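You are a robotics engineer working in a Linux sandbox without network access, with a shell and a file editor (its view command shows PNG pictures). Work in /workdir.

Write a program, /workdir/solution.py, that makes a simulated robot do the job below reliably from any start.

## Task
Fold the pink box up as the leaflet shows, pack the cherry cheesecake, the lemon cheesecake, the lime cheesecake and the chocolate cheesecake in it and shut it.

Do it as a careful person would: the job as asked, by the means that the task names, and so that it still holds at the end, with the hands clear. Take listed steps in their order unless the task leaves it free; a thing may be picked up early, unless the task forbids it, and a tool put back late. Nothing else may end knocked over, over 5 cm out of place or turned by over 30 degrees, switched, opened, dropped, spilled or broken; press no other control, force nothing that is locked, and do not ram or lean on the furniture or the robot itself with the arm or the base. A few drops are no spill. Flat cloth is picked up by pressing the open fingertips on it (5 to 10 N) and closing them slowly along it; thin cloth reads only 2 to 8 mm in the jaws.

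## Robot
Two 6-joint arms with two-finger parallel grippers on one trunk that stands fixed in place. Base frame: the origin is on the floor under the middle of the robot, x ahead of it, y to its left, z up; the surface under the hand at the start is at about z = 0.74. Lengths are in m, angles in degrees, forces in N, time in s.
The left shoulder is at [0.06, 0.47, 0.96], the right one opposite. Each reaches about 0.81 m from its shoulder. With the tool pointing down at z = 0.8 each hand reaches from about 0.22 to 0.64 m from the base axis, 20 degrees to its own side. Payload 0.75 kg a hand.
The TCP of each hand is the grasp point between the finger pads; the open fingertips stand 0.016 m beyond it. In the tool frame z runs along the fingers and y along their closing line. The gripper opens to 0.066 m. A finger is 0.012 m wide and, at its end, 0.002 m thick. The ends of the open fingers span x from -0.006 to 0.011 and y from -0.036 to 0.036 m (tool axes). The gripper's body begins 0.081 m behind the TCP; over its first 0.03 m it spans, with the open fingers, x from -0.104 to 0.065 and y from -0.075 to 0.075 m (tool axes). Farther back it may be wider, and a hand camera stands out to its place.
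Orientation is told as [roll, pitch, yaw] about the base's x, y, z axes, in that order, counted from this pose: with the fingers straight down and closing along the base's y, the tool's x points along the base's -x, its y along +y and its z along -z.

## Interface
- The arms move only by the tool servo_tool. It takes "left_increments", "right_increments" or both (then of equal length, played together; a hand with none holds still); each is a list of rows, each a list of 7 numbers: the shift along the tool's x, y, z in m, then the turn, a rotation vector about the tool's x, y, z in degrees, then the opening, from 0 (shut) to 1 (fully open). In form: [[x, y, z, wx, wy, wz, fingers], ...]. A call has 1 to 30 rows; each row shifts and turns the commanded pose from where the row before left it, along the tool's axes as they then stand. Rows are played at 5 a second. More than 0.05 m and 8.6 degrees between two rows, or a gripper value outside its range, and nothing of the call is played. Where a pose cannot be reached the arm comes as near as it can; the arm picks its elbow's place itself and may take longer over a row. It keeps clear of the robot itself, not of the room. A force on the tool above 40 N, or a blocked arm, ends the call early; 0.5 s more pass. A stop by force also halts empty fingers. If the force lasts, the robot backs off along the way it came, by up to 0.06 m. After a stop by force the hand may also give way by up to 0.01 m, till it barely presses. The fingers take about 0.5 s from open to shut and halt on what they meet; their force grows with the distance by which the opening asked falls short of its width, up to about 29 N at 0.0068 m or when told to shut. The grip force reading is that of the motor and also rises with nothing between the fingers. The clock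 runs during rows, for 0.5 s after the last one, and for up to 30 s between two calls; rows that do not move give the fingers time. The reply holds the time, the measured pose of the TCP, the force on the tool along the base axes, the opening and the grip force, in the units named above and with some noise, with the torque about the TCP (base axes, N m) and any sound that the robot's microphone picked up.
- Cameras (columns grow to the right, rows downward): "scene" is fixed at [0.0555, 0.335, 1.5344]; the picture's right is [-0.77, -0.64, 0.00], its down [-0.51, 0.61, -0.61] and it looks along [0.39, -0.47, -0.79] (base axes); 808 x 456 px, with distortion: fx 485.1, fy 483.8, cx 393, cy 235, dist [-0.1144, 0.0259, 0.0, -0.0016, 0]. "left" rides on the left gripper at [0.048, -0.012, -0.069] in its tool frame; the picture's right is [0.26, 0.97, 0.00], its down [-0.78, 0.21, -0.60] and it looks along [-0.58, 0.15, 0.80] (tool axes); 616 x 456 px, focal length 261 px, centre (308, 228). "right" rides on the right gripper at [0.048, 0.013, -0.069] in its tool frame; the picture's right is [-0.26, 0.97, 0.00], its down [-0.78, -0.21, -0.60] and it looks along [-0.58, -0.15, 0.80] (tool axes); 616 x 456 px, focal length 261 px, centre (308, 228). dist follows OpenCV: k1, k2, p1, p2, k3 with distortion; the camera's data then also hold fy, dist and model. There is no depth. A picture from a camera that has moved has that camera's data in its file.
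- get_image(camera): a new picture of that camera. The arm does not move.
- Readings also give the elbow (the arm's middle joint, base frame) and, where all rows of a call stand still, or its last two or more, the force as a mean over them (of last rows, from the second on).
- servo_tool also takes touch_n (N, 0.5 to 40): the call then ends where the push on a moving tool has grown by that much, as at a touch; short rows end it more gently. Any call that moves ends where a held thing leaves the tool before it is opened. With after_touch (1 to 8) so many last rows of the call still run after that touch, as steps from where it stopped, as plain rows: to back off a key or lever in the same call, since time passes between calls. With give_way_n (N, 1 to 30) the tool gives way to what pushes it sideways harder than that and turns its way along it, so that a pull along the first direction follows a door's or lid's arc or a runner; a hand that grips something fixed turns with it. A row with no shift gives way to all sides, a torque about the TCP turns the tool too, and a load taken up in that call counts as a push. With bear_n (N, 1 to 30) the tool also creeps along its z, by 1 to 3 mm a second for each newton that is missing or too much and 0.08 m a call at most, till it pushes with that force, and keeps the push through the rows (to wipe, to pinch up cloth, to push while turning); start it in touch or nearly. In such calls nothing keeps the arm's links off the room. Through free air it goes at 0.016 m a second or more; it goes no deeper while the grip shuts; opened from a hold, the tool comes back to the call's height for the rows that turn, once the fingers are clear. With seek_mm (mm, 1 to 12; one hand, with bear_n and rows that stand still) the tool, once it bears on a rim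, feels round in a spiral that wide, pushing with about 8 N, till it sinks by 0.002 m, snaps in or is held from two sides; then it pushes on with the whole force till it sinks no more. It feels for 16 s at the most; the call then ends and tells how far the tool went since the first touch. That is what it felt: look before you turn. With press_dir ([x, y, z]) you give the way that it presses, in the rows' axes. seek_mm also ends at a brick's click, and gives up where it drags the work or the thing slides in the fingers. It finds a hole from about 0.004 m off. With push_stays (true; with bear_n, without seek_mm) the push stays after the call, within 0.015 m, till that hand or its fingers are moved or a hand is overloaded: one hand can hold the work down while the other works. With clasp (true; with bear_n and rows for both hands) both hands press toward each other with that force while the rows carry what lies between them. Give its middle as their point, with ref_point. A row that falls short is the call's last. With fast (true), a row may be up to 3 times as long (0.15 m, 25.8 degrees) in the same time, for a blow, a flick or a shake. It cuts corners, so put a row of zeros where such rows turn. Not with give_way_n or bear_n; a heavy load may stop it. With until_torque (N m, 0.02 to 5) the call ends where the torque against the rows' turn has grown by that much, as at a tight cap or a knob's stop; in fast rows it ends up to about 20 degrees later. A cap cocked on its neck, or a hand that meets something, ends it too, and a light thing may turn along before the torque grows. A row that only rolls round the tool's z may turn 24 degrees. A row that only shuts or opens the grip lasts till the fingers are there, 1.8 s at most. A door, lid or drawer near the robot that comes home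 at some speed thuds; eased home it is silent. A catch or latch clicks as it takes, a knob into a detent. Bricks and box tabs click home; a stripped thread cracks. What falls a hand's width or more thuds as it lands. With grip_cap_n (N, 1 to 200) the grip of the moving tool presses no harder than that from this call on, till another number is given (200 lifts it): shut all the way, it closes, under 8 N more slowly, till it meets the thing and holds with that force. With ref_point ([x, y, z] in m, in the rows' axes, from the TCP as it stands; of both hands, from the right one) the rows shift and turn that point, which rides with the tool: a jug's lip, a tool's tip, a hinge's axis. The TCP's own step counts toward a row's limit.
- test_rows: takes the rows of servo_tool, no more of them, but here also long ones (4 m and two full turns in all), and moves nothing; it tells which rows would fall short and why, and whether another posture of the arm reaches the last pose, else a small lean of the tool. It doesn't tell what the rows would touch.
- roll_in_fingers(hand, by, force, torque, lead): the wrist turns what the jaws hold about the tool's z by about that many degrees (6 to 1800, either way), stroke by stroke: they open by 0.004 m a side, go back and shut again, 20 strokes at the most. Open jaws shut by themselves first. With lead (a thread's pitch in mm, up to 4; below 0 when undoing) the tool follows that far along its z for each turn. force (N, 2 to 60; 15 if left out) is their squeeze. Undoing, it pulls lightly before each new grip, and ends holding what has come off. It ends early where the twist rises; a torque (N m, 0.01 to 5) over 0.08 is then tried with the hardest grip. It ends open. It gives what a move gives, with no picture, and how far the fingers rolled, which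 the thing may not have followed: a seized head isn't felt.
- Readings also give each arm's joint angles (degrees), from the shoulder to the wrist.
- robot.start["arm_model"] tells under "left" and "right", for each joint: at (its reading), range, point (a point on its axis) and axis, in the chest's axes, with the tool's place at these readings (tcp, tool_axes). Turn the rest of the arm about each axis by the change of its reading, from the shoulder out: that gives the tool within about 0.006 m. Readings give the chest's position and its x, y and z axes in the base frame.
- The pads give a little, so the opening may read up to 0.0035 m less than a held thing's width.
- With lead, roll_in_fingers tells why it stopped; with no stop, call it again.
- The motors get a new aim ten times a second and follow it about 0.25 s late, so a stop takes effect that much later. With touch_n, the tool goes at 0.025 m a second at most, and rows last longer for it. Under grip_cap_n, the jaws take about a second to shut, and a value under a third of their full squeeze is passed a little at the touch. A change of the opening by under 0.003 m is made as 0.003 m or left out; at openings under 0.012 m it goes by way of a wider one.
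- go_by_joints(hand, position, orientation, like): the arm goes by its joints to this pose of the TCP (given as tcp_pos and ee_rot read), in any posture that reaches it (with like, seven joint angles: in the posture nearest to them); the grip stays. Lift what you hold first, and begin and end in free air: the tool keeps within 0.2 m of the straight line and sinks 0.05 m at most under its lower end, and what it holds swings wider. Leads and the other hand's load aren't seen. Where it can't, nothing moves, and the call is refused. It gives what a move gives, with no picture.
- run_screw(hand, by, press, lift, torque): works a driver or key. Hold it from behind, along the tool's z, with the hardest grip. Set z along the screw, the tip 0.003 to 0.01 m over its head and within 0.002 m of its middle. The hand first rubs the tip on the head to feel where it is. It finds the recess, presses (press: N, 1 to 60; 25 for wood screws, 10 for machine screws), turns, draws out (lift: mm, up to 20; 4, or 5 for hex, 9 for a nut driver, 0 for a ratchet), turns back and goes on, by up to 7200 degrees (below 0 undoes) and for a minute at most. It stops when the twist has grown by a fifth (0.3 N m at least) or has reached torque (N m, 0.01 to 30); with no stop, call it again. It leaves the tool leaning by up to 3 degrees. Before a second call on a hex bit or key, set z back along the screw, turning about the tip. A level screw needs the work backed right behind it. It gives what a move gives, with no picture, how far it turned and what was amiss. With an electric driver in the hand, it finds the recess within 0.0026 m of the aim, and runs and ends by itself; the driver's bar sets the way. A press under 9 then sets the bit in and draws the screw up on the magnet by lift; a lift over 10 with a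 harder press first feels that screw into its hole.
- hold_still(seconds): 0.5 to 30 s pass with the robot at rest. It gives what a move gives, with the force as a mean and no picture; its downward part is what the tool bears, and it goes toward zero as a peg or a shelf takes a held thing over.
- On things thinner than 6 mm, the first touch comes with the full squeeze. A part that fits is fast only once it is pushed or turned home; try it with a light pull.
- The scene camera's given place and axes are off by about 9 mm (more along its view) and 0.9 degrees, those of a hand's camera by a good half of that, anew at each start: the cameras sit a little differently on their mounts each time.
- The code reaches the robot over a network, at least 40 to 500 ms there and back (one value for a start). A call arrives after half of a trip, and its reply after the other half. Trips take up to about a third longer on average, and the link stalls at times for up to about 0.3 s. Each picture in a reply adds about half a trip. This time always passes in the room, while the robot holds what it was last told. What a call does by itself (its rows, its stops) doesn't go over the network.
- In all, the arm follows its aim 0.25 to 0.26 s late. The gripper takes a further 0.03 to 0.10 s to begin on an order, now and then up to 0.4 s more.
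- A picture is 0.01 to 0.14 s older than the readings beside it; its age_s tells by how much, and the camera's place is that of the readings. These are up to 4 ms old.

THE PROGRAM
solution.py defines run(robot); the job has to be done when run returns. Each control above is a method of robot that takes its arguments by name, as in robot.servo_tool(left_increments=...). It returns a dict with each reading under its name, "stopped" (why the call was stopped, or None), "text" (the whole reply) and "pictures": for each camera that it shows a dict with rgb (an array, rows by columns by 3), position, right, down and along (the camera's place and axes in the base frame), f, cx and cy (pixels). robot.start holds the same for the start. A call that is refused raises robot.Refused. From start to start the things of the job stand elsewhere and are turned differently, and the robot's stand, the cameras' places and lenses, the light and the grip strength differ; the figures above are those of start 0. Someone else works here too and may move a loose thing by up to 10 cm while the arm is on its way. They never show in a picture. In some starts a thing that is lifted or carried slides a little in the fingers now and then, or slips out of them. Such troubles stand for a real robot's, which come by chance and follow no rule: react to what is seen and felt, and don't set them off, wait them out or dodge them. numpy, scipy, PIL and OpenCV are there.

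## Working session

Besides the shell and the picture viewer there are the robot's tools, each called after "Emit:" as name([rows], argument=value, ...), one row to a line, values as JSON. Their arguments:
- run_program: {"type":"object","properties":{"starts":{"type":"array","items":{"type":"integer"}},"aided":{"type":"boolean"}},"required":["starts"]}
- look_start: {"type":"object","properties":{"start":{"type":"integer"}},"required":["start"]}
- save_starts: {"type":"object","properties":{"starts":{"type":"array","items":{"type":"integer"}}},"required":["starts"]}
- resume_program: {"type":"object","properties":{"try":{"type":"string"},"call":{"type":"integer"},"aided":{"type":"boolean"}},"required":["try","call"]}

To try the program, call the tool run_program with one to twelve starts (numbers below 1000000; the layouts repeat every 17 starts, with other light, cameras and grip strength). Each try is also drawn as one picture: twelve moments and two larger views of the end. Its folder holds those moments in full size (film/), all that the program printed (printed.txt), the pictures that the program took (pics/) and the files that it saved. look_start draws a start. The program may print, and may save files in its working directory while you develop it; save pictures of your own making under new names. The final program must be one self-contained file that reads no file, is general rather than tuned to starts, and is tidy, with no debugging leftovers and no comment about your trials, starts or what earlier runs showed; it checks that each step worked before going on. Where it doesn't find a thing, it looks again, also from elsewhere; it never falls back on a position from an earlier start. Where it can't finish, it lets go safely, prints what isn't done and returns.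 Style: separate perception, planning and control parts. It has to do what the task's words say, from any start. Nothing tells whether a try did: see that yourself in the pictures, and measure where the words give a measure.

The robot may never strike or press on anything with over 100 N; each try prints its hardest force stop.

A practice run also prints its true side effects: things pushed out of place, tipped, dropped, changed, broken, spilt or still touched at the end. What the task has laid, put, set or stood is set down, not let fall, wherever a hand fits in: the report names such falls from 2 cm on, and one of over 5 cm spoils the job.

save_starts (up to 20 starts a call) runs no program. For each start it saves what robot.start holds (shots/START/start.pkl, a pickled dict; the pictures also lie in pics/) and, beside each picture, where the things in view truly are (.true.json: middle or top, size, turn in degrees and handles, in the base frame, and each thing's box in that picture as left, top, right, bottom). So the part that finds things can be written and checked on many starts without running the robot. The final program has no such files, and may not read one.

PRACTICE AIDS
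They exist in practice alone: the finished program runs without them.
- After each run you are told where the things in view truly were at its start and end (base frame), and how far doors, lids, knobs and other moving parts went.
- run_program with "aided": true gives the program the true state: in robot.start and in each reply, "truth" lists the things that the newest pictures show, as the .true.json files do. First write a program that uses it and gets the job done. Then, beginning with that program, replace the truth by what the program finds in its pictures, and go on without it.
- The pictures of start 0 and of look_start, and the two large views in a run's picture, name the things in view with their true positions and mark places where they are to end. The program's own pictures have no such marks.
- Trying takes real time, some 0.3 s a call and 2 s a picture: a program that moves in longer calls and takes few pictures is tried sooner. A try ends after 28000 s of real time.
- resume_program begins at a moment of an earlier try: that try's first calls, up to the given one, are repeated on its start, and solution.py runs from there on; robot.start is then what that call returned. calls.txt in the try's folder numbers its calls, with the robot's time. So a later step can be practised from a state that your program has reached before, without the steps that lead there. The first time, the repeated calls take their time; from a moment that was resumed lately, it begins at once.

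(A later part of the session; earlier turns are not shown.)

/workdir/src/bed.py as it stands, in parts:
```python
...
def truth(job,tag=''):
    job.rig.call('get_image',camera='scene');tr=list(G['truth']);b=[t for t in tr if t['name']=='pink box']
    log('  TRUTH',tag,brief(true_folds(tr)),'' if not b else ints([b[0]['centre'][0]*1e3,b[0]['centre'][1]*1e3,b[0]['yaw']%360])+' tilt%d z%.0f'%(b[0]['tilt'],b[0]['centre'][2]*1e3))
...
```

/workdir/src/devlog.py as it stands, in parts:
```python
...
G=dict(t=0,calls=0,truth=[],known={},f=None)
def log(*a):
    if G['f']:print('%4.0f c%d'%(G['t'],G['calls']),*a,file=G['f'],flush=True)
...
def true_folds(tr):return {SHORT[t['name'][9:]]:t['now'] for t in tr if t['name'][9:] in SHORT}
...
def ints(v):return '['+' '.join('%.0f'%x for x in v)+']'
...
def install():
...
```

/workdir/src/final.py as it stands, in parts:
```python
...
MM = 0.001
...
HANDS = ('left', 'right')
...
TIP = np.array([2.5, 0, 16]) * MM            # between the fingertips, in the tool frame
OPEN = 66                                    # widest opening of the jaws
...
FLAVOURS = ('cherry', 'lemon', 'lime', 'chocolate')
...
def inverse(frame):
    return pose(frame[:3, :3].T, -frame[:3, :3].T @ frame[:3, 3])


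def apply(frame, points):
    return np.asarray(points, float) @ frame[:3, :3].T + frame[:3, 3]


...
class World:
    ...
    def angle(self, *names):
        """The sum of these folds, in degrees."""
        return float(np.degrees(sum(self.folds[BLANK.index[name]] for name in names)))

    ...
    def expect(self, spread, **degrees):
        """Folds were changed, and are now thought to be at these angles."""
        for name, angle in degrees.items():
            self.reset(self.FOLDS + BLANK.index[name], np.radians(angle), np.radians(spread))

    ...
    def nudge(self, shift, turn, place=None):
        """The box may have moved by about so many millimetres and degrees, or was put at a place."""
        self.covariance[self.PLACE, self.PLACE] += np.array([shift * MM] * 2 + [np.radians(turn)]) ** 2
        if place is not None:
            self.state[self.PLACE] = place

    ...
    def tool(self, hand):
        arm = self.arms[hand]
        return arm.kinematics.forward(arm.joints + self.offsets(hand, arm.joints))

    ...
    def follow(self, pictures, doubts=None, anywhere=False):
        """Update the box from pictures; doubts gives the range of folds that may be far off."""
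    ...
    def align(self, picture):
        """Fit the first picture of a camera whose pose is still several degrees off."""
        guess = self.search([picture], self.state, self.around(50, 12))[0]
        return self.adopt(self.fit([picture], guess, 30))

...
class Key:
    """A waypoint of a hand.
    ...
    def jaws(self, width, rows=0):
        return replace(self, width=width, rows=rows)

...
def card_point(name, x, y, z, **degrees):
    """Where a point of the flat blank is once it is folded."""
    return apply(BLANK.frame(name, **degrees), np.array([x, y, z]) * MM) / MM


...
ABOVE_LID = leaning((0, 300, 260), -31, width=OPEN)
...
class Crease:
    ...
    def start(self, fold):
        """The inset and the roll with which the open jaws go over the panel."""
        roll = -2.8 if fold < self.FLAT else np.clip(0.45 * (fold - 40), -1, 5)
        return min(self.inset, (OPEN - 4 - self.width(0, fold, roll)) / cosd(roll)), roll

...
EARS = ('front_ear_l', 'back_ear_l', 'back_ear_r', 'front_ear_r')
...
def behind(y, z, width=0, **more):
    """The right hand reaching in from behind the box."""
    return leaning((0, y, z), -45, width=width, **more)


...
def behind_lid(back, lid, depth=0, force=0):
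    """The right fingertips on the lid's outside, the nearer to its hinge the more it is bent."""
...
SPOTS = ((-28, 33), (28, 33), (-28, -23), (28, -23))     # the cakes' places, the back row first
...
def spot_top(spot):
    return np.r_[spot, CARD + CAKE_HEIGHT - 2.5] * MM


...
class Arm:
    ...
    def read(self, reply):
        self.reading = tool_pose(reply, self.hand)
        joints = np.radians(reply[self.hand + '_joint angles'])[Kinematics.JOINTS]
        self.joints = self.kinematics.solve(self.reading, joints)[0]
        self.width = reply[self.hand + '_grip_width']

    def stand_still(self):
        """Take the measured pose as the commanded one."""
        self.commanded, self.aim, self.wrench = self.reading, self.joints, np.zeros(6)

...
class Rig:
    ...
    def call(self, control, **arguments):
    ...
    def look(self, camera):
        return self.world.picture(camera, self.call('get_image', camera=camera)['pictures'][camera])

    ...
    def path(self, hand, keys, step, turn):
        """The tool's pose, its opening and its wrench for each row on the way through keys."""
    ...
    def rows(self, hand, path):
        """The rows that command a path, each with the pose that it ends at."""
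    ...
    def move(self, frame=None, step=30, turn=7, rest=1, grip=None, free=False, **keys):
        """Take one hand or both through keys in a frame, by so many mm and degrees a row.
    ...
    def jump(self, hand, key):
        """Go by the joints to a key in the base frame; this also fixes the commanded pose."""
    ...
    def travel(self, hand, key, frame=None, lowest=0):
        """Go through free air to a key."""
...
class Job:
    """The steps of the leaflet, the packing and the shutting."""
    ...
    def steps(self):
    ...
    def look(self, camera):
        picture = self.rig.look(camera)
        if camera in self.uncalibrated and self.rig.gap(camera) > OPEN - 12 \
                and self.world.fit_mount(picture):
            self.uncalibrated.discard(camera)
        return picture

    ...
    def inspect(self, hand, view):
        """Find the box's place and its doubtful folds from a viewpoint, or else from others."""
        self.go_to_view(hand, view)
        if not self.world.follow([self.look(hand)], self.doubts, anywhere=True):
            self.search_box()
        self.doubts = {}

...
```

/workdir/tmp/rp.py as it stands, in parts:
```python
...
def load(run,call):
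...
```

View /workdir/tmp/m1.png

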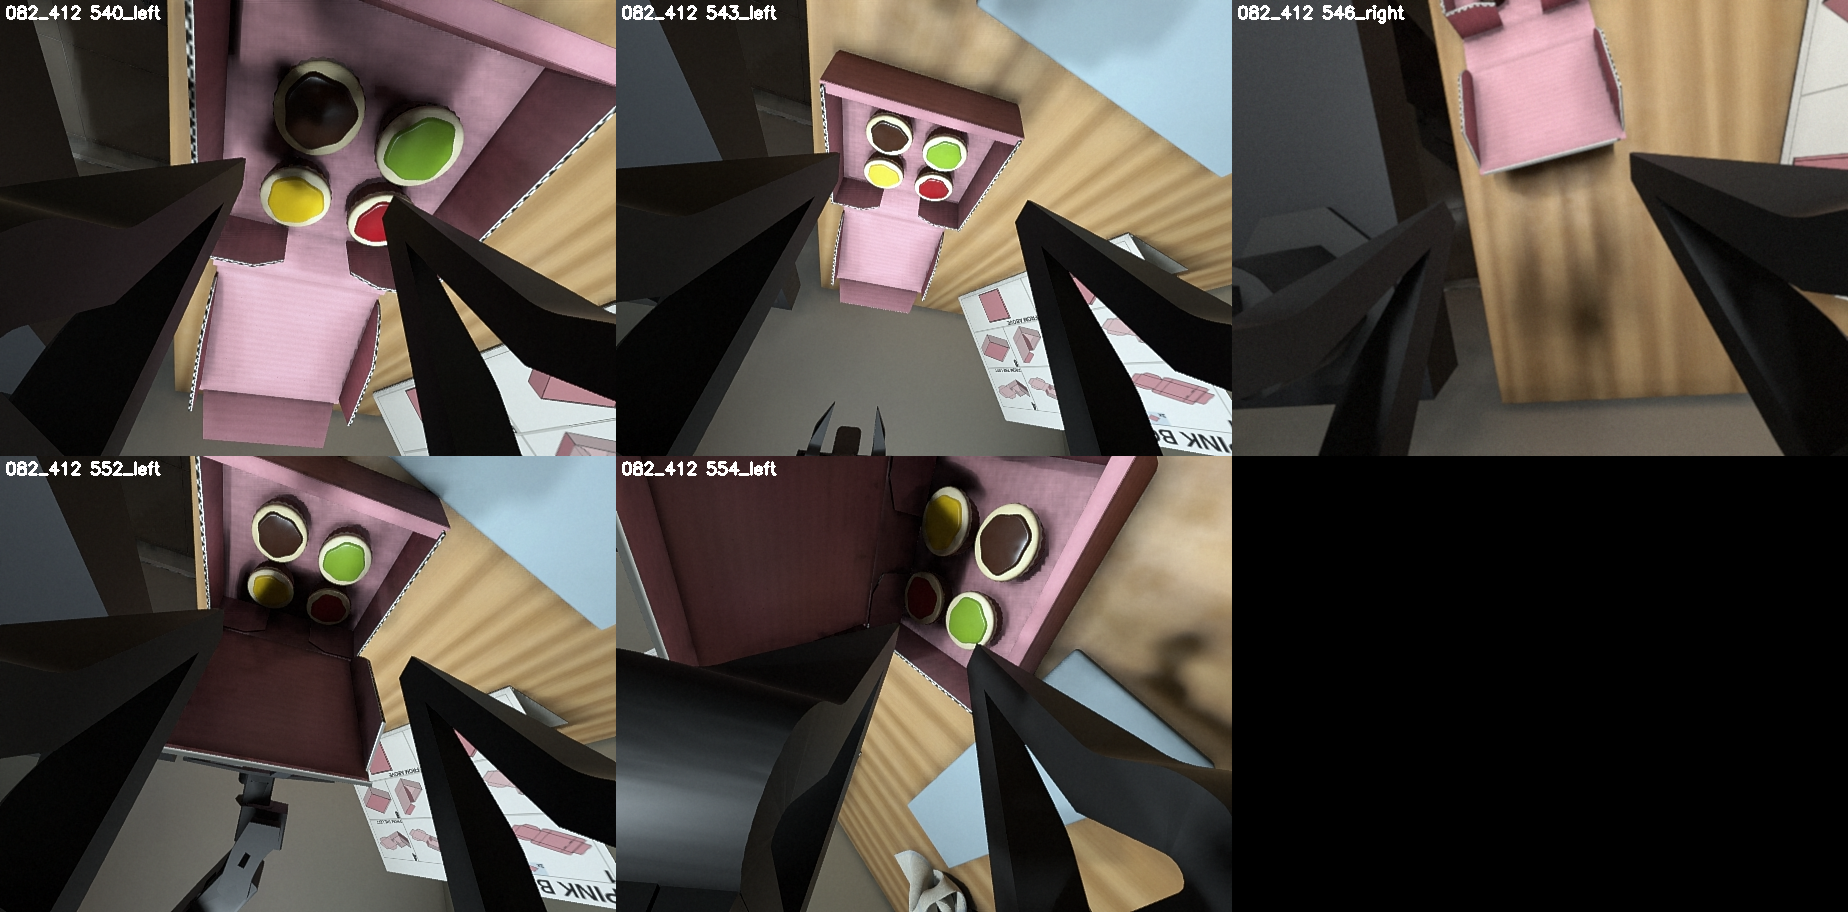

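```bash
cd /workdir; sed -n 326,470p src/parts/p2_perception.py
```

```text
        return self.state[self.OFFSETS[hand]] + wander

    def tool(self, hand):
        arm = self.arms[hand]
        return arm.kinematics.forward(arm.joints + self.offsets(hand, arm.joints))

    def camera(self, picture, state=None):
        """The true pose of a picture's camera, and its change with the state."""
        state, name = self.state if state is None else state, picture.camera
        jacobian = np.zeros((6, len(state)))
        given = self.scene
        if name in HANDS:
            joints = picture.joints + state[self.OFFSETS[name]] + state[self.WANDER[name]]
            tool, axes, points = self.arms[name].kinematics.links(joints)
            given = tool @ self.arms[name].mount
        error = state[self.MOUNT[name]]
        camera = given @ pose(rot(error[3:]), error[:3])
        jacobian[:, self.MOUNT[name]] = np.kron(np.eye(2), given[:3, :3])
        if name in HANDS:
            by_joint = np.vstack([np.cross(axes, camera[:3, 3] - points).T, axes.T])
            jacobian[:, self.OFFSETS[name]] = jacobian[:, self.WANDER[name]] = by_joint
        return camera, jacobian

    def picture(self, camera, data):
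        """Prepare a new picture, letting the folds creep and its arm's offsets wander first."""
        picture = Picture(camera, data)
        for name in list(BLANK.panels)[1:]:
            self.loosen(np.clip(self.angle(name) / 30, 0.1, 1), name)
        if camera in HANDS:
            arm, wander = self.arms[camera], self.WANDER[camera]
            picture.joints = arm.kinematics.solve(
                camera_pose(data) @ inverse(arm.mount), arm.joints)[0]
            kept = self.memory(camera, arm.joints)
            self.state[wander] *= kept
            self.covariance[wander] *= kept
            self.covariance[:, wander] *= kept
            self.covariance[wander, wander] += np.diag(
                self.WANDER_SIZE ** 2 * (1 - kept ** 2) + np.radians(0.03) ** 2)
            self.last_seen[camera] = arm.joints
        self.sort_pixels(picture)
        return picture

    def sort_pixels(self, picture):
        view = inverse(self.camera(picture)[0])
        cakes = [pose(position=top) for top in self.cake_tops().values()]
        cakes += [] if self.held is None else [self.tool('left') @ self.held]
        picture.sort_pixels([apply(view, part) for hand in HANDS for part in self.robot_parts(hand)],
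                            [apply(view @ cake, CAKE_HULL) for cake in cakes],
                            view @ self.box @ BLANK.frames(self.folds))

    def over_board(self, point):
        return self.board is None or bool(np.all(
            np.abs(apply(inverse(on_table(self.board)), point)[:2]) < np.array(BOARD_SIZE[:2]) * MM / 2))

    def is_packed(self, top):
        return any(norm(apply(self.box, packed) - top) < 0.025 for packed in self.packed.values())

    def cake_tops(self):
        return {**self.cakes, **{name: apply(self.box, top) for name, top in self.packed.items()}}

    def robot_parts(self, hand):
        """Convex pieces that cover an arm and its gripper."""
        arm, block = self.arms[hand], cuboid(*[(-45, 45)] * 3)
        shoulder, elbow, _, wrist = arm.kinematics.links(arm.joints)[2][1:5]
        return [apply(self.tool(hand), piece) for piece in hand_parts(hand, arm.width)] + [
            np.vstack([block + elbow, block + end]) for end in (shoulder, wrist)]

    def fit_mount(self, picture):
        """Correct a hand camera's mount by where it shows its own open fingers."""
        arm, mount = self.arms[picture.camera], self.MOUNT[picture.camera]
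        points, along, away = finger_edges(arm.width)
        red = np.ascontiguousarray(picture.colour[..., 0])

        def pixels(error, shift=0):
            view = inverse(arm.mount @ pose(rot(error[3:]), error[:3]))
            return picture.pixel(apply(view, points + shift))

        def measure(state, reach):
            error = state[mount]
            pixel = pixels(error)
            tangent = pixels(error, 0.01 * along) - pixel
            normal = unit(np.c_[tangent[:, 1], -tangent[:, 0]])
            normal *= np.sign(dot(normal, pixels(error, MM * away) - pixel))[:, None]
            steps = np.arange(-reach - 3, reach + 3.01, 0.5)
            line = picture.sample(red, pixel[:, None] + steps[:, None] * normal[:, None])
            at = np.arange(6, len(steps) - 6)
            rise = np.log((line[:, at + 4] + 10) / (line[:, at - 4] + 10)) * (line[:, at + 4] > 60)
            best = rise.argmax(1)
            window = line[np.arange(len(best))[:, None], best[:, None] + np.arange(13)]
            finger = (window - window[:, -1:]) / (window[:, :1] - window[:, -1:] + 1e-6)
            jacobian = np.zeros((len(points), len(state)))
            jacobian[:, mount] = np.transpose(
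                [dot(pixels(error + change) - pixel, normal) / 1e-6 for change in np.eye(6) * 1e-6])
            offset = steps[best] + 0.5 * np.clip(finger, 0, 1).sum(1) - 0.25
            return jacobian, offset, 1.0 * (rise.max(1) > 0.45)

        state, covariance, left = robust_update(
            self.state, self.covariance, self.state, measure, (45, 30, 20, 12, 6, 3), 0.6)
        good = np.mean(left < 0.8) > 0.6
        if good:
            self.state, self.covariance = state, covariance
        return good

    def silhouettes(self, pictures, cameras, state):
        frames = on_table(state[self.PLACE]) @ BLANK.frames(state[self.FOLDS:])
        return [picture.silhouette(inverse(camera) @ frames)
                for picture, camera in zip(pictures, cameras)]

    def fit(self, pictures, start=None, reach=20):
        """Fit the card's outline to the pictures' edges."""
        lines = {}

        def measure_one(picture, state, reach):
            camera, by_state = self.camera(picture, state)
            box, frames = on_table(state[self.PLACE]), BLANK.frames(state[self.FOLDS:])
            line = lines[picture] = outline(picture, inverse(box) @ camera, frames)
            point, across = apply(box, line.point), line.across @ box[:3, :3].T
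            jacobian = -np.c_[across, np.cross(point - camera[:3, 3], across)] @ by_state
            jacobian[:, self.PLACE] = np.c_[across[:, :2], np.cross(line.point, line.across)[:, 2]]
            pivots, axes = BLANK.hinges(frames)
            swing = np.cross(axes, line.point[:, None] - pivots)
            jacobian[:, self.FOLDS:] = dot(swing, line.across[:, None]) * BLANK.carried_by[line.panel]
            return (jacobian * line.gain[:, None], *edge_offsets(picture, line, reach))

        def measure(state, reach):
            return map(np.concatenate, zip(*(measure_one(p, state, reach) for p in pictures)))

        state, covariance, left = robust_update(
            self.state, self.covariance, self.state if start is None else start, measure,
            [r for r in self.REACHES if r <= reach], 1.2)
        in_the_open = np.concatenate([
            line.outer & p.lit(line.pixel[:, None] + [[-2.5], [2.5]] * line.normal[:, None]).all(1)
            for p, line in lines.items()])
        tolerance = np.maximum(1.5, MM * np.concatenate([line.gain for line in lines.values()]))
        masks = self.silhouettes(pictures, [self.camera(p, state)[0] for p in pictures], state)
        votes = np.concatenate([p.evidence[mask > 0] for p, mask in zip(pictures, masks)])
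        core = np.concatenate([p.core(mask, lines[p]) for p, mask in zip(pictures, masks)])
        return Fit(state, covariance, int(in_the_open.sum()),
                   int(np.sum(in_the_open & (left < tolerance))), float(votes.sum()),
                   float(np.sum(core < -0.5) / max(1, np.sum(np.abs(core) > 0.5))))

    def search(self, pictures, start, spans):
        """The state whose silhouette covers the pink best, with some entries free within spans."""
        indices, (low, high) = list(spans), np.array(list(spans.values())).T
        cameras = [self.camera(picture, start)[0] for picture in pictures]
```

```bash
cd /workdir; sed -n 470,575p src/parts/p2_perception.py; sed -n 420,560p src/parts/p3_planning.py
```

```text
        cameras = [self.camera(picture, start)[0] for picture in pictures]
        random = np.random.default_rng(0)

        def filled(values):
            state = start.copy()
            state[indices] = values
            return state

        def cover(values):
            masks = self.silhouettes(pictures, cameras, filled(values))
            departure = np.abs((values - start[indices]) / (high - low)).sum()
            return sum(p.evidence[m > 0].sum() for p, m in zip(pictures, masks)) - 10 * departure

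        count = min(12 * len(spans) ** 2 + 12, 240)
        tried = np.vstack([start[indices], random.uniform(low, high, (count, len(spans)))])
        scores = np.array([cover(values) for values in tried])
        for scale in 0.17 * 0.65 ** np.arange(8):
            best = np.argsort(-scores)[:2 + len(spans)]
            new = tried[random.choice(best, count // 3)]
            changed = random.uniform(size=new.shape) < max(0.5, 3 / len(spans))
            new += changed * random.normal(size=new.shape) * scale * (high - low)
            new = np.clip(new, low, high)
            tried = np.vstack([tried[best], new])
            scores = np.r_[scores[best], [cover(values) for values in new]]
        return filled(tried[np.argmax(scores)]), scores.max()

    def around(self, shift, turn):
        """Spans of the box's place within so many millimetres and degrees."""
        sizes = shift * MM, shift * MM, np.radians(turn)
        return {i: (self.state[i] - size, self.state[i] + size) for i, size in zip(self.PLACE, sizes)}

    def adopt(self, fit):
        if fit.good:
            self.state, self.covariance = fit.state, fit.covariance
        return fit.good

    def refit(self, pictures, guess, indices):
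        """Fit from a guess, without what was believed about some entries of the state."""
        before = self.state.copy(), self.covariance.copy()
        for index in indices:
            self.reset(index, guess[index], 0.15 if index >= self.PLACE[2] else 0.03)
        fit = self.fit(pictures, guess, 30)
        self.state, self.covariance = before
        return fit

    def follow(self, pictures, doubts=None, anywhere=False):
        """Update the box from pictures; doubts gives the range of folds that may be far off."""
        spans = {self.FOLDS + BLANK.index[name]: np.radians(span)
                 for name, span in (doubts or {}).items()}
        fit = self.fit(pictures)
        if spans and fit.good:
            guess, cover = self.search(pictures, fit.state, spans)
            changed = [i for i in spans if abs(guess[i] - fit.state[i]) > np.radians(6)]
            if changed and cover > fit.cover + 15:
                fit = fit.or_else(self.refit(pictures, guess, changed), 0)
        free = {*self.PLACE, *self.FOLDS + np.flatnonzero(np.abs(self.folds) > np.radians(5))}
        if not (fit.sure if anywhere else fit.good):
            fit = fit.or_else(self.refit(pictures, self.state, free), 25)
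        return self.adopt(self.fit_widely(pictures, fit, spans, {*free, *spans}) if anywhere else fit)

    def fit_widely(self, pictures, fit, spans, free):
        """Try to better an unsure fit from other places of the box and other angles within spans."""
        def from_elsewhere(shift, turn):
            guess = self.search(pictures, self.state, {**self.around(shift, turn), **spans})[0]
            return self.refit(pictures, guess, free)

        if not fit.sure:
            fit = fit.or_else(from_elsewhere(30, 10), 25)
        if not fit.good:
            fit = from_elsewhere(130, 45)
        for index, span in spans.items():
            for angle in np.linspace(*span, 6) if fit.good and not fit.sure else ():
                guess = fit.state.copy()
                guess[index] = angle
                fit = fit.or_else(self.refit(pictures, guess, free), 20)
        return fit

    def align(self, picture):
        """Fit the first picture of a camera whose pose is still several degrees off."""
        guess = self.search([picture], self.state, self.around(50, 12))[0]
        return self.adopt(self.fit([picture], guess, 30))

    def find_blank(self, pictures, cell=0.005):
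        """Search the whole table for the flat blank."""
        grid, votes = level_grid(TABLE, (0.1, -0.75), (0.85, 0.5), cell), 0
        for picture in pictures:
            points = apply(inverse(self.camera(picture)[0]), grid)
            pixels = picture.pixel(points) / Picture.SHRINK
            votes += picture.shows(points) * picture.sample(picture.evidence, pixels)
        template = np.zeros((131, 131), np.float32)
        for piece in BLANK.pieces:
            cv2.fillConvexPoly(template, np.int32(np.round(piece.corners[:, ::-1] / cell + 65)), 1)
        guess = self.state.copy()
        guess[self.PLACE] = best_match(grid, votes, template, range(0, 360, 3))[0]
        return self.adopt(self.refit(pictures, guess, self.PLACE))


def level_grid(height, low, high, cell):
    axes = [np.arange(a, b, cell) for a, b in zip(low, high)]
    return np.stack(np.meshgrid(*axes, [height], indexing='ij'), -1)[:, :, 0]


def best_match(grid, votes, template, turns):
    """The place (x, y, yaw) at which a square template gathers the most votes, and how many."""
    best, middle = (None, -np.inf), (len(template) - 1) / 2
    for turn in turns:
        self.world, self.arms = world, world.arms

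    def joints(self, hand, tool, near):
        """The readings at which the tool truly has a pose."""
        joints, error = self.arms[hand].kinematics.solve(tool, near + self.world.offsets(hand, near))
        if error > 2e-3:
            raise Unreachable(f'the {hand} hand cannot reach {tool[:3, 3].round(2)}')
        return joints - self.world.offsets(hand, joints)

    def posture(self, hand, tool):
        """The readings for a pose, with the forearm unrolled as far as can be."""
        found = []
        for roll in (0, -2.1, 2.1):
            try:
                found.append(self.joints(hand, tool, np.r_[self.arms[hand].joints[:3], 0, 1.2, roll]))
            except Unreachable:
                continue
            if abs(found[-1][3]) < 1.5:
                break
        if not found:
            raise Unreachable(f'the {hand} hand cannot reach {tool[:3, 3].round(2)}')
        return min(found, key=lambda joints: abs(joints[3]))

    def spare_stretch(self, hand, keys):
        return self.LONGEST - max(norm(self.arms[hand].kinematics.stretch(k.pose)) for k in keys)

    def spare_reach(self, hand, keys):
        """What the arm has to spare on its way through keys, as a length; below 0 if too little."""
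        kinematics, spare = self.arms[hand].kinematics, self.spare_stretch(hand, keys)
        if spare < self.LEAST_SLACK:
            return spare
        try:
            joints = self.posture(hand, keys[0].pose)
            for key in keys:
                joints = self.joints(hand, key.pose, joints)
                play = np.minimum(joints - kinematics.low, kinematics.high - joints).min()
                straight_wrist = abs(joints[4]) - np.radians(9)
                spare = min(spare, 0.2 * (min(play, straight_wrist) - np.radians(5)))
        except Unreachable:
            return -1
        return spare

    def room(self, points, cakes=None, board=True):
        """How far points keep from the stand, the walls, the board and the cakes outside the box."""
        gaps = [cuboid_gap(points, *self.STAND), self.SIDEWAYS - np.abs(points[:, 1])]
        if board and self.world.board is not None:
            half = np.array(BOARD_SIZE) * MM * [0.5, 0.5, 1]
            gaps.append(cuboid_gap(apply(inverse(on_table(self.world.board)), points), -half, half))
        if cakes is None:
            cakes = [top for top in self.world.cakes.values()
                     if norm(top[:2] - self.world.place[:2]) > 0.085]
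        for top in cakes:
            beyond = np.c_[norm(points[:, :2] - top[:2]) - CAKE_RADIUS * MM, points[:, 2] - top[2]]
            gaps.append(norm(np.maximum(beyond, 0)) + np.minimum(beyond.max(1), 0))
        return np.min(gaps)

    def hand_points(self, hand, key):
        width = self.arms[hand].width / MM if key.width is None else key.width
        return apply(key.pose, hand_shape(hand, 2 * round(width / 2))[0])

    def slack(self, hand, keys, box, floor):
        """What is to spare, in reach and in room, for keys in a box frame; exact above a floor."""
        keys = [key.on(box) for key in keys]
        slack = self.spare_stretch(hand, keys)
        for key in keys:
            if slack > floor:
                slack = min(slack, self.room(self.hand_points(hand, key)) - 0.004)
        return min(slack, self.spare_reach(hand, keys)) if slack > floor else slack

    def choose(self, hand, options, box, enough=0.006, floor=-np.inf):
        """The index of the first list of keys with enough slack, else of the one with the most."""
        slacks = []
        for keys in options:
            slacks.append(self.slack(hand, keys, box, max([floor] + slacks)))
            if slacks[-1] >= enough:
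                break
        return int(np.argmax(slacks)), max(slacks)

    def pick(self, hand, keys):
        """The best of several keys for the box as it lies."""
        return keys[self.choose(hand, [[key] for key in keys], self.world.box)[0]]

    def station(self, names, places, enough=0.012):
        """The first place with enough slack for some stages, else the best; and its slack.

        Only places count that the box can be slid to.
        """
        def card_room(rim, place):
            return self.room(apply(on_table(place), rim)) - 0.004

        def need_slack(hand, options, place):
            return self.choose(hand, options, on_table(place), enough, best + 0.001)[1]

        def rim_of(folds):
            return BLANK.rim_points(BLANK.frames(folds))[::3]

        stages, now, rim = [STAGES[name] for name in names], self.world.place, rim_of(self.world.folds)
        tests = [functools.partial(card_room, rim_of(stage.folds)) for stage in stages]
        tests += [functools.partial(need_slack, *need) for stage in stages for need in stage.needs]
        least_room = min(card_room(rim, now) - 0.002, 0)
        best, found = self.LEAST_SLACK, None
        for place in places:
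            slack = np.inf
            for test in tests:
                slack = min(slack, test(place))
                if slack <= best + 0.001:
                    tests.insert(0, tests.pop(tests.index(test)))
                    break
            else:
                if all(card_room(rim, p) > least_room for p in np.linspace(now, place, 5)):
                    best, found = slack, place
            if best >= enough:
                break
        return found, best

    def suits(self, name):
        return self.station([name], [self.world.place], 0.002)[1] >= 0.002

    def can_slide(self, hand, key, place):
        """Whether a hand can keep a hold on the box from where it lies to a place."""
        keys = [k.on(box) for box in (self.world.box, on_table(place)) for k in (key.backed(60), key)]
        return self.slack(hand, keys, np.eye(4), self.LEAST_SLACK) > -0.004

    def places_near(self, name, turning=True):
        """Places for the box about a stage's best one, the nearest first."""
        steps = itertools.product(range(-45, 46, 15), range(-120, 37, 12),
                                  range(-21, 22, 7) if turning else [0])
        ordered = sorted(steps, key=lambda step: norm(np.multiply(step, (1, 1, 3))))
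        places = (np.array(ordered) + STAGES[name].wish) * [MM, MM, np.radians(1)]
        yaw = self.world.place[2]
        places[:, 2] = yaw + turning * ((places[:, 2] - yaw + np.pi) % (2 * np.pi) - np.pi)
        return places

    def places_ahead(self, name):
        """Places towards the box's front: straight on if possible, and near a stage's best one."""
        def cost(place, aside, turn):
            return norm(place[:2] / MM - STAGES[name].wish[:2]) / 10 + abs(aside) + 3 * abs(turn)

        found = []
        for ahead, aside, turn in itertools.product(range(20, 150, 8), (0, 20, -20), (0, 8, -8, 16)):
            place = self.world.place + self.world.box[:3, :3] @ [aside * MM, -ahead * MM, np.radians(turn)]
```

```bash
cd /workdir; cat > src/bed2.py <<'E'
"""test bed without a job pickle: calibrate from the truth at the moment of resuming"""
import devlog,pickle,traceback,time,os,types
from devlog import *
from bed import truth,hold,place_by
import final as F
def fresh(robot,start,fn,probe=None,folds={}):
    G['probe']=probe;G['f']=open('out.txt','w');G['until']=None;G['patience']=99;install();F.print=lambda *a:log('PRINT',*a)
    try:
        st=pickle.load(open(f'/workdir/shots/{start}/start.pkl','rb'))
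        job=Job(types.SimpleNamespace(start=st));rig,w=job.rig,job.world;rig.robot=robot
        G['titles']=[t for t,_ in job.steps()];G['step']=len(G['titles'])-1
        for h,a in rig.arms.items():
            a.read(robot.start);a.stand_still();a.opening=a.width/MM;w.last_seen[h]=a.joints
        rig.call('get_image',camera='scene');tr=list(G['truth']);b=[t for t in tr if t['name']=='pink box'][0]
        w.expect(1,**{**dict(side_l=89,side_r=89,front=89.5,top=87,inner=93,**dict.fromkeys(EARS,89)),**true_folds(tr),**folds})
        w.nudge(2,.5,[b['centre'][0],b['centre'][1],np.radians(b['yaw']%360)])
        for t in tr:
            if t['name']=='cake board':w.board=np.array([t['centre'][0],t['centre'][1],np.radians(t['yaw'])])
        w.packed={n:spot_top(s) for n,s in zip(FLAVOURS,SPOTS)};job.locked=job.seated=True
        for h in HANDS:
            p=job.look(h);w.align(p);w.follow([job.look(h)])
        for h in HANDS:
            rig.goal[h]=Key(w.tool(h));rig.jump(h,rig.goal[h].jaws(OPEN))
        fn(job)
    except SystemExit:log('EXIT')
    except Exception:log('CRASH',traceback.format_exc())
    log('END',time.strftime('%X'))
def stepwise(job,every=1):
    """play each servo call row by row with the truth after each"""
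    rig=job.rig;old=rig.play
    def play(rows,options):
        n=max(map(len,rows.values()))
        for i in range(0,n,every):
            old({h:r[i:i+every] for h,r in rows.items()},options)
            r=G['lastm'];B=job.world.box
            truth(job,'row %d tip %s F %s'%(i+every,ints(apply(inverse(B),apply(job.world.tool('right'),TIP))*1e3),ints(np.array(r['right_force'])@B[:3,:3])))
    rig.play=play
    return lambda:setattr(rig,'play',old)
E
cat > solution.py <<'E'
import sys;sys.path.insert(0,'/workdir/src')
from bed2 import *
def test(job):
    rig,w=job.rig,job.world
    job.inspect('right',ABOVE_LID)
    box, back, lid = w.box, w.angle('back'), w.angle('lid')
    _, y, z = card_point('lid', 0, 276.2, 0, back=back, lid=lid)
    under = max(12, z - 50)
    rig.travel('right', behind(y + 30, z + 50, OPEN), box)
    rig.move(box, free=True, right=[behind(y + 25, under, OPEN), behind(y - 15, under, OPEN)])
    rig.move(box, step=15, right=[behind_lid(angle, lid, (angle - 90) / 5) for angle in np.linspace(back, 90, 9)])
    truth(job,'arc')
    stepwise(job,2)
    rig.move(box, step=10, right=[behind_lid(90, angle, force=angle / 22) for angle in np.linspace(min(lid + 8, 67), 67, 8)])
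    job.look('left')
def run(robot):fresh(robot,412,test)
E
```

```text
(no output)
```

Emit:
resume_program(try="082_start412", call=493, aided=true)

```text
start 412: the program ran to its end; ended at 1171 s after 24 calls; force stops 0; side effects: cake box lid is still touched; picture: runs/087_start412/film.png
truly, at the start (base frame, m): pink box middle [0.416, -0.178, 0.741], turned -168.0 degrees; cherry cheesecake middle [0.618, 0.057, 0.762], turned 82.0 degrees; pink box inside top [0.417, -0.18, 0.743], turned -168.0 degrees; lemon cheesecake middle [0.539, 0.068, 0.762], turned 132.0 degrees; lime cheesecake middle [0.459, 0.08, 0.762], turned -178.0 degrees; chocolate cheesecake middle [0.38, 0.091, 0.762], turned -128.0 degrees; pink box right side middle [0.312, -0.2, 0.741], turned to -0.0 degrees (shut 90.0, open 0.0); cake board middle [0.499, 0.074, 0.745], turned 82.0 degrees; pink box right back ear middle [0.334, -0.301, 0.741], turned to 0.0 degrees (shut 90.0, open 0.0); pink box back wall middle [0.438, -0.28, 0.741], turned to -0.0 degrees (shut 90.0, open 0.0); pink box inner wall middle [0.383, -0.022, 0.741], turned to 0.0 degrees (shut 90.0, open 0.0); pink box right front ear middle [0.291, -0.097, 0.741], turned to -0.0 degrees (shut 90.0, open 0.0); pink box front wall middle [0.395, -0.077, 0.741], turned to -0.0 degrees (shut 90.0, open 0.0); pink box wall top middle [0.389, -0.049, 0.741], turned to -0.0 degrees (shut 90.0, open 0.0); pink box right lid wing middle [0.365, -0.399, 0.741], turned to 0.0 degrees (shut 90.0, open 0.0); pink box lid middle [0.458, -0.376, 0.741], turned to 0.0 degrees (shut 90.0, open 0.0)
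truly, at the end (base frame, m): pink box middle [0.326, -0.047, 0.741], turned -177.0 degrees; cherry cheesecake middle [0.363, -0.081, 0.755], turned 47.0 degrees; pink box inside top [0.326, -0.048, 0.743], turned -177.0 degrees; lemon cheesecake middle [0.3, -0.083, 0.755], turned 70.0 degrees; lime cheesecake middle [0.356, -0.026, 0.755], turned 140.0 degrees; chocolate cheesecake middle [0.297, -0.025, 0.755], turned -165.0 degrees; pink box lid middle [0.331, -0.126, 0.864], turned to 14.2 degrees (shut 90.0, open 0.0); pink box back wall middle [0.331, -0.13, 0.766], turned to 81.2 degrees (shut 90.0, open 0.0); pink box left back ear middle [0.385, -0.12, 0.766], turned to 89.6 degrees (shut 90.0, open 0.0); pink box right back ear middle [0.276, -0.126, 0.766], turned to 89.5 degrees (shut 90.0, open 0.0); pink box left lid wing middle [0.405, -0.103, 0.865], turned to 93.8 degrees (shut 90.0, open 0.0); pink box right lid wing middle [0.253, -0.112, 0.865], turned to 92.6 degrees (shut 90.0, open 0.0); pink box lid flap middle [0.329, -0.102, 0.947], turned to 56.0 degrees (shut 90.0, open 0.0); pink box left side middle [0.408, -0.042, 0.766], turned to 89.1 degrees (shut 90.0, open 0.0); pink box right side middle [0.244, -0.051, 0.766], turned to 89.1 degrees (shut 90.0, open 0.0); pink box wall top middle [0.322, 0.029, 0.791], turned to 87.4 degrees (shut 90.0, open 0.0)
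truly, parts that move: pink box right side turns from 90 (shut) to 0 (open) degrees: -0 at the start, -0 to 89.1 on the way, 89.1 at the end; pink box right back ear turns from 90 (shut) to 0 (open) degrees: 0 at the start, 0 to 90 on the way, 89.5 at the end; pink box back wall turns from 90 (shut) to 0 (open) degrees: -0 at the start, -0 to 90.5 on the way, 81.2 at the end; pink box inner wall turns from 90 (shut) to 0 (open) degrees: 0 at the start, 0 to 0 on the way, 0 at the end; pink box right front ear turns from 90 (shut) to 0 (open) degrees: -0 at the start, -0 to -0 on the way, -0 at the end; pink box front wall turns from 90 (shut) to 0 (open) degrees: -0 at the start, -0 to 89.4 on the way, 89.4 at the end; pink box wall top turns from 90 (shut) to 0 (open) degrees: -0 at the start, -0 to 87.4 on the way, 87.4 at the end; pink box right lid wing turns from 90 (shut) to 0 (open) degrees: 0 at the start, 0 to 92.6 on the way, 92.6 at the end
```

```bash
cd /workdir; ls runs | tail -3; cut -c1-220 runs/087_start412/out.txt
```

```text
084_start412
085_start412
087_start412
   0 c2   mount left True [-3 0 5 7 3 0]
   0 c2   see  l ok 139/243 s0.008 c1250 1.4s E[329 -94 184] sR90 sL90 bR89 bL90 fR89 fL89 wR92 wL94 F90 T87 I93 L8 P56 | T[329 -93 184]
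   0 c3   see  l ok 139/242 s0.000 c1279 0.3s E[329 -94 184] sR90 sL90 bR90 bL90 fR89 fL89 wR92 wL93 F89 T87 I93 L8 P56 | T[329 -93 184]
   0 c4   mount right False [0 0 0 0 0 0]
   0 c4   see  r BAD 47/138 s0.011 c1304 1.2s E[329 -94 184] sR90 sL90 bR90 bL90 fR89 fL89 wR92 wL93 F89 T87 I93 L8 P56 | T[329 -93 184]
   0 c5   mount right False [0 0 0 0 0 0]
   0 c5   see  r ok 67/130 s0.005 c1283 0.1s E[330 -94 184] sR90 sL90 bR90 bL90 fR89 fL89 wR92 wL95 F89 T87 I93 L8 P57 | T[329 -93 184]
1153 c8     m go_to_view.travel.go r tip [1 301 260] err [1 1 0] F [3 -0 -1] w66.0 sq0
1153 c9   mount right False [-1 2 -1 -0 -1 1]
1153 c9   see inspect r ok 132/156 s0.028 c1297 0.4s E[340 -127 180] sR96 sL88 bR89 bL82 fR89 fL89 wR94 wL92 F89 T87 I93 L29 P55 | T[329 -93 184] OFF sR89 L8 bL89
1156 c10     m travel.go r tip [-1 290 120] err [-1 2 -2] F [-1 0 2] w66.0 sq0
1158 c11     m  r tip [-4 244 25] err [-4 1 3] F [-3 0 -1] w66.0 sq0
1164 c12     m  r tip [-0 33 142] err [-0 0 1] F [3 4 1] w65.8 sq0
1164 c13   TRUTH arc sR89 sL89 bR90 bL90 wR93 wL94 T87 B89 L18 P56 [329 -93 184] tilt0 z741
1165 c15   TRUTH row 2 tip [1 24 129] F [4 4 1] sR89 sL89 bR90 bL90 wR93 wL94 T87 B90 L18 P56 [328 -82 183] tilt0 z741
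1167 c17   TRUTH row 4 tip [1 18 113] F [3 3 2] sR89 sL89 bR90 bL90 wR93 wL94 T87 B90 L18 P56 [328 -72 183] tilt0 z741
1168 c19   TRUTH row 6 tip [1 17 97] F [3 3 2] sR89 sL89 bR90 bL90 wR93 wL94 T87 B87 L16 P56 [327 -55 183] tilt0 z741
1169 c21   TRUTH row 8 tip [0 20 83] F [3 4 1] sR89 sL89 bR90 bL90 wR93 wL94 F89 T87 B86 L15 P56 [327 -53 184] tilt0 z741
1170 c23   TRUTH row 10 tip [1 23 77] F [2 3 1] sR89 sL89 bR90 bL90 wR93 wL94 F89 T87 B81 L14 P56 [326 -47 183] tilt0 z741
1170 c23     m  r tip [1 23 77] err [1 1 -0] F [2 3 1] w66.0 sq0
1170 c24 END 20:03:41
```

```bash
cd /workdir/runs; for d in $(ls -d 07[01]_* 06[4-9]_* 2>/dev/null); do if [ -f $d/out.txt ] && grep -q swing_lid $d/out.txt; then echo == $d; grep -A1 -E "swing_lid" $d/out.txt | grep -E "see|m shut.swing_lid r" | tail -4 | cut -c1-200; grep -E "see.*shut.inspect" $d/out.txt | head -1 | cut -c1-200; fi; done 2>&1 | head -90; grep -n "def rest_angle" -A8 ../src/parts/p1_models.py
```

```text
== 066_start111
1113 c462     m shut.swing_lid r tip [2 66 173] err [2 0 -1] F [3 3 2] w65.5 sq0
1117 c463     m shut.swing_lid r tip [4 22 75] err [4 -0 -2] F [4 3 2] w65.5 sq0
1139 c472     m shut.swing_lid r tip [2 19 109] err [2 1 -0] F [3 3 2] w65.5 sq0
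1141 c473     m shut.swing_lid r tip [4 22 76] err [4 0 -0] F [3 3 3] w65.5 sq0
1119 c465   see shut.inspect l ok 121/125 s0.000 c969 0.8s E[325 -96 184] sR89 sL89 bR91 bL90 fR90 fL90 wR94 wL95 F89 T74 I102 B91 L68 P53 | T[320 -98 183] OFF T85
== 066_start114
1150 c495     m shut.swing_lid r tip [-1 48 161] err [-1 -0 0] F [3 3 0] w65.9 sq0
1154 c496     m shut.swing_lid r tip [-5 20 89] err [-5 -2 12] F [5 9 17] w65.9 sq0
1189 c508     m shut.swing_lid r tip [-2 18 100] err [-2 -0 0] F [3 5 1] w65.9 sq0
1192 c509     m shut.swing_lid r tip [1 21 77] err [1 -0 -0] F [3 4 3] w65.9 sq0
1109 c476   see shut.inspect l ok 101/104 s0.000 c999 0.9s E[326 -98 183] sR90 sL90 bR91 bL91 fR90 fL90 wR95 wL95 F89 T75 I102 B91 L70 P54 | T[326 -95 183] OFF T85
== 066_start35
1501 c600   see shut.swing_lid.inspect r ok 125/126 s0.001 c1241 0.1s E[326 -97 183] sR89 sL90 bR91 bL91 fR90 fL85 wR95 wL96 F89 T76 I103 B16 L8 P54 | T[330 -95 184] OFF T85 I94
1507 c602     m shut.swing_lid r tip [-88 226 28] err [-3 -2 5] F [-2 0 -1] w66.0 sq0
1513 c603     m shut.swing_lid r tip [-55 47 177] err [-0 -1 3] F [4 4 1] w66.0 sq0
1517 c604     m shut.swing_lid r tip [-46 3 78] err [2 -1 2] F [4 3 2] w66.0 sq0
1519 c606   see shut.inspect l ok 105/114 s0.000 c1211 3.1s E[326 -98 183] sR90 sL90 bR91 bL91 fR90 fL85 wR95 wL96 F90 T76 I103 B91 L66 P56 | T[331 -96 183] OFF T85 I94
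== 066_start36
1174 c486   see shut.swing_lid.inspect r ok 125/139 s0.000 c1265 0.1s E[310 -108 183] sR89 sL90 bR91 bL91 fR90 fL90 wR95 wL96 F89 T79 I102 B20 L9 P54 | T[305 -110 182] OFF T88
1180 c488     m shut.swing_lid r tip [-5 242 39] err [-5 1 2] F [-3 2 -1] w66.0 sq0
1184 c489     m shut.swing_lid r tip [-0 65 174] err [-0 -0 -0] F [4 3 1] w66.0 sq0
1189 c490     m shut.swing_lid r tip [-0 21 76] err [-0 -1 -1] F [3 3 3] w66.0 sq0
1190 c492   see shut.inspect l ok 112/120 s0.000 c877 0.9s E[310 -109 183] sR89 sL90 bR91 bL91 fR90 fL90 wR95 wL96 F89 T79 I102 B91 L67 P54 | T[305 -110 182] OFF T88
== 066_start38
1299 c514     m shut.swing_lid r tip [54 14 173] err [-1 -2 -1] F [3 3 0] w66.1 sq0
1303 c515     m shut.swing_lid r tip [58 -26 73] err [-1 -1 -3] F [3 3 2] w66.1 sq0
1343 c527     m shut.swing_lid r tip [-3 16 101] err [-3 -2 1] F [3 3 2] w65.9 sq0
1346 c528     m shut.swing_lid r tip [-2 20 76] err [-2 -2 -1] F [5 4 2] w65.9 sq0
1306 c517   see shut.inspect l ok 35/39 s0.000 c1942 6.2s E[323 -81 184] sR89 sL88 bR91 bL90 fR84 fL85 wR94 wL94 F89 T75 I102 B70 L90 P56 | T[328 -96 184] OFF L70 B90 T86
== 066_start41
1289 c526   see shut.swing_lid.inspect r ok 130/136 s0.000 c1420 0.2s E[327 -96 183] sR90 sL90 bR91 bL91 fR90 fL90 wR94 wL95 F89 T78 I102 B15 L9 P53 | T[329 -94 183] OFF T86 I93
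1295 c528     m shut.swing_lid r tip [-2 249 25] err [-2 2 2] F [-4 1 -2] w66.0 sq0
1301 c529     m shut.swing_lid r tip [-0 63 172] err [-0 -1 -2] F [4 3 1] w66.0 sq0
1306 c530     m shut.swing_lid r tip [1 21 75] err [1 -1 -2] F [4 3 2] w66.0 sq0
1307 c532   see shut.inspect l ok 112/119 s0.000 c931 1.0s E[326 -97 183] sR90 sL90 bR91 bL91 fR90 fL90 wR94 wL95 F89 T79 I102 B91 L69 P53 | T[329 -94 183] OFF T86
== 066_start42
1237 c501   see shut.swing_lid.inspect r ok 122/125 s0.000 c1288 0.2s E[325 -97 183] sR89 sL90 bR92 bL90 fR90 fL90 wR95 wL95 F89 T76 I102 B16 L10 P54 | T[322 -94 184] OFF T85 I94
1243 c503     m shut.swing_lid r tip [-2 245 29] err [-2 -1 2] F [-2 1 -2] w65.6 sq0
1249 c504     m shut.swing_lid r tip [-2 62 174] err [-2 -1 0] F [4 3 1] w65.6 sq0
1253 c505     m shut.swing_lid r tip [0 20 77] err [0 -2 1] F [3 2 2] w65.6 sq0
1255 c507   see shut.inspect l ok 114/117 s0.000 c885 1.2s E[326 -98 183] sR90 sL90 bR92 bL90 fR90 fL90 wR95 wL95 F89 T76 I102 B90 L66 P54 | T[322 -95 183] OFF T85 I94
== 066_start44
1318 c584   see shut.swing_lid.inspect r ok 134/139 s0.000 c1286 0.3s E[328 -120 190] sR90 sL90 bR91 bL90 fR90 fL90 wR94 wL95 F89 T78 I102 B15 L9 P53 | T[328 -115 190] OFF T86 I93
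1322 c586     m shut.swing_lid r tip [-3 247 22] err [-3 -1 -1] F [-3 2 -3] w66.1 sq0
1329 c587     m shut.swing_lid r tip [-2 62 175] err [-2 -2 2] F [4 2 1] w66.1 sq0
1333 c588     m shut.swing_lid r tip [-2 17 78] err [-2 -4 1] F [4 3 3] w66.1 sq0
1334 c590   see shut.inspect l ok 106/111 s0.000 c876 1.0s E[328 -121 190] sR90 sL89 bR90 bL90 fR90 fL90 wR94 wL95 F89 T78 I102 B91 L67 P53 | T[328 -116 190] OFF T86
== 071_start128
1163 c459   see shut.swing_lid.inspect r ok 117/120 s0.000 c1295 0.2s E[326 -97 183] sR89 sL90 bR91 bL91 fR90 fL90 wR94 wL95 F89 T75 I102 B17 L8 P54 | T[321 -98 183] OFF T86 I94
1169 c461     m shut.swing_lid r tip [-2 247 31] err [-2 1 4] F [-2 1 -1] w66.0 sq0
1175 c462     m shut.swing_lid r tip [-3 64 175] err [-3 -2 1] F [4 3 0] w66.0 sq0
1179 c463     m shut.swing_lid r tip [-1 18 77] err [-1 -3 0] F [3 3 2] w66.0 sq0
1180 c465   see shut.inspect l ok 122/130 s0.000 c995 1.1s E[327 -98 184] sR90 sL90 bR91 bL91 fR90 fL90 wR94 wL95 F89 T75 I102 B91 L67 P54 | T[322 -98 183] OFF T86
== 071_start200
1042 c420   see shut.swing_lid.inspect r ok 140/144 s0.000 c1246 0.2s E[325 -95 183] sR90 sL90 bR91 bL89 fR90 fL90 wR95 wL96 F89 T75 I102 B17 L7 P54 | T[325 -94 183] OFF T86 I93
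1047 c422     m shut.swing_lid r tip [-1 248 26] err [-1 1 2] F [-3 -0 -2] w65.8 sq0
1053 c423     m shut.swing_lid r tip [2 68 178] err [2 -1 4] F [4 2 0] w65.8 sq0
1058 c424     m shut.swing_lid r tip [2 19 79] err [2 -2 2] F [3 3 3] w65.8 sq0
1059 c426   see shut.inspect l ok 124/129 s0.000 c901 0.9s E[326 -96 183] sR90 sL90 bR91 bL89 fR90 fL90 wR95 wL96 F89 T75 I102 B91 L67 P53 | T[325 -94 183] OFF T86
== 071_start205
1206 c445   see shut.swing_lid.inspect r ok 122/126 s0.000 c1218 0.2s E[325 -100 183] sR89 sL90 bR91 bL90 fR90 fL90 wR94 wL96 F89 T73 I102 B18 L8 P54 | T[329 -98 183] OFF T85 I94
1212 c447     m shut.swing_lid r tip [-4 247 32] err [-4 2 3] F [-3 1 -1] w66.0 sq0
1217 c448     m shut.swing_lid r tip [1 65 174] err [1 -1 -0] F [3 3 1] w66.0 sq0
1221 c449     m shut.swing_lid r tip [1 20 76] err [1 -2 -1] F [3 3 2] w66.0 sq0
1223 c451   see shut.inspect l ok 108/112 s0.000 c880 1.1s E[325 -100 183] sR89 sL89 bR91 bL90 fR90 fL90 wR94 wL96 F89 T73 I102 B91 L69 P55 | T[329 -98 183] OFF T85
== 071_start206
1130 c449   see shut.swing_lid.inspect r ok 139/142 s0.000 c1299 0.2s E[309 -107 183] sR89 sL90 bR91 bL91 fR90 fL90 wR94 wL95 F90 T77 I102 B18 L6 P54 | T[307 -112 182] OFF T85 I94
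1136 c451     m shut.swing_lid r tip [-3 246 28] err [-3 -0 2] F [-3 1 -2] w65.9 sq0
1140 c452     m shut.swing_lid r tip [-2 69 173] err [-2 -0 -2] F [3 2 -0] w65.9 sq0
1145 c453     m shut.swing_lid r tip [0 21 75] err [0 -0 -2] F [3 2 2] w65.9 sq0
1146 c455   see shut.inspect l ok 106/111 s0.000 c890 1.0s E[310 -108 183] sR89 sL90 bR91 bL91 fR90 fL90 wR93 wL95 F89 T77 I102 B90 L70 P54 | T[307 -112 182] OFF T85
== 071_start217
1030 c427   see shut.swing_lid.inspect r ok 126/131 s0.000 c1322 0.2s E[325 -95 183] sR89 sL90 bR91 bL90 fR90 fL90 wR95 wL95 F89 T76 I102 B18 L7 P53 | T[326 -95 183] OFF T85 I94
1035 c429     m shut.swing_lid r tip [-5 248 30] err [-5 2 3] F [-2 0 -1] w65.9 sq0
1039 c430     m shut.swing_lid r tip [-2 68 174] err [-2 0 -0] F [4 2 1] w65.9 sq0
1043 c431     m shut.swing_lid r tip [-1 20 77] err [-1 -2 -0] F [3 3 3] w65.9 sq0
1045 c433   see shut.inspect l ok 112/116 s0.000 c833 0.7s E[325 -95 183] sR90 sL90 bR91 bL90 fR90 fL90 wR95 wL95 F89 T77 I102 B91 L68 P53 | T[326 -95 183] OFF T85 I94
== 071_start220
1236 c473   see shut.swing_lid.inspect r ok 139/142 s0.000 c1265 0.2s E[333 -100 183] sR90 sL90 bR91 bL91 fR90 fL90 wR94 wL96 F89 T74 I102 B16 L7 P55 | T[328 -95 183] OFF T85 I94
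1242 c475     m shut.swing_lid r tip [-2 248 25] err [-2 1 3] F [-3 2 -2] w65.6 sq0
1249 c476     m shut.swing_lid r tip [-1 68 175] err [-1 -0 0] F [4 2 1] w65.6 sq0
1253 c477     m shut.swing_lid r tip [-0 19 79] err [-0 -2 2] F [3 3 2] w65.6 sq0
1255 c479   see shut.inspect l ok 122/133 s0.000 c801 0.8s E[334 -100 183] sR90 sL90 bR91 bL91 fR90 fL90 wR94 wL96 F89 T74 I102 B90 L65 P55 | T[328 -96 184] OFF T85
== 071_start233
1189 c469   see shut.swing_lid.inspect r ok 96/103 s0.001 c1296 0.2s E[322 -99 184] sR90 sL90 bR91 bL91 fR90 fL90 wR96 wL97 F89 T76 I102 B18 L7 P54 | T[322 -95 183] OFF T88 I91
1194 c471     m shut.swing_lid r tip [-1 245 33] err [-1 1 3] F [-3 1 -2] w65.7 sq0
1199 c472     m shut.swing_lid r tip [-0 70 173] err [-0 3 -2] F [3 3 0] w65.7 sq0
1203 c473     m shut.swing_lid r tip [3 23 75] err [3 1 -2] F [3 2 3] w65.7 sq0
1205 c475   see shut.inspect l ok 97/108 s0.000 c1006 1.1s E[322 -100 184] sR89 sL90 bR91 bL91 fR90 fL90 wR96 wL97 F89 T76 I102 B90 L68 P54 | T[321 -95 183] OFF T88
348:def rest_angle(folded, held=0):
349-    """The angle to which a crease springs back after it was folded so far for so many seconds."""
350-    return max(0, (SET + 0.06 * min(1, held / 30) ** 0.6) * (folded - 12))
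```

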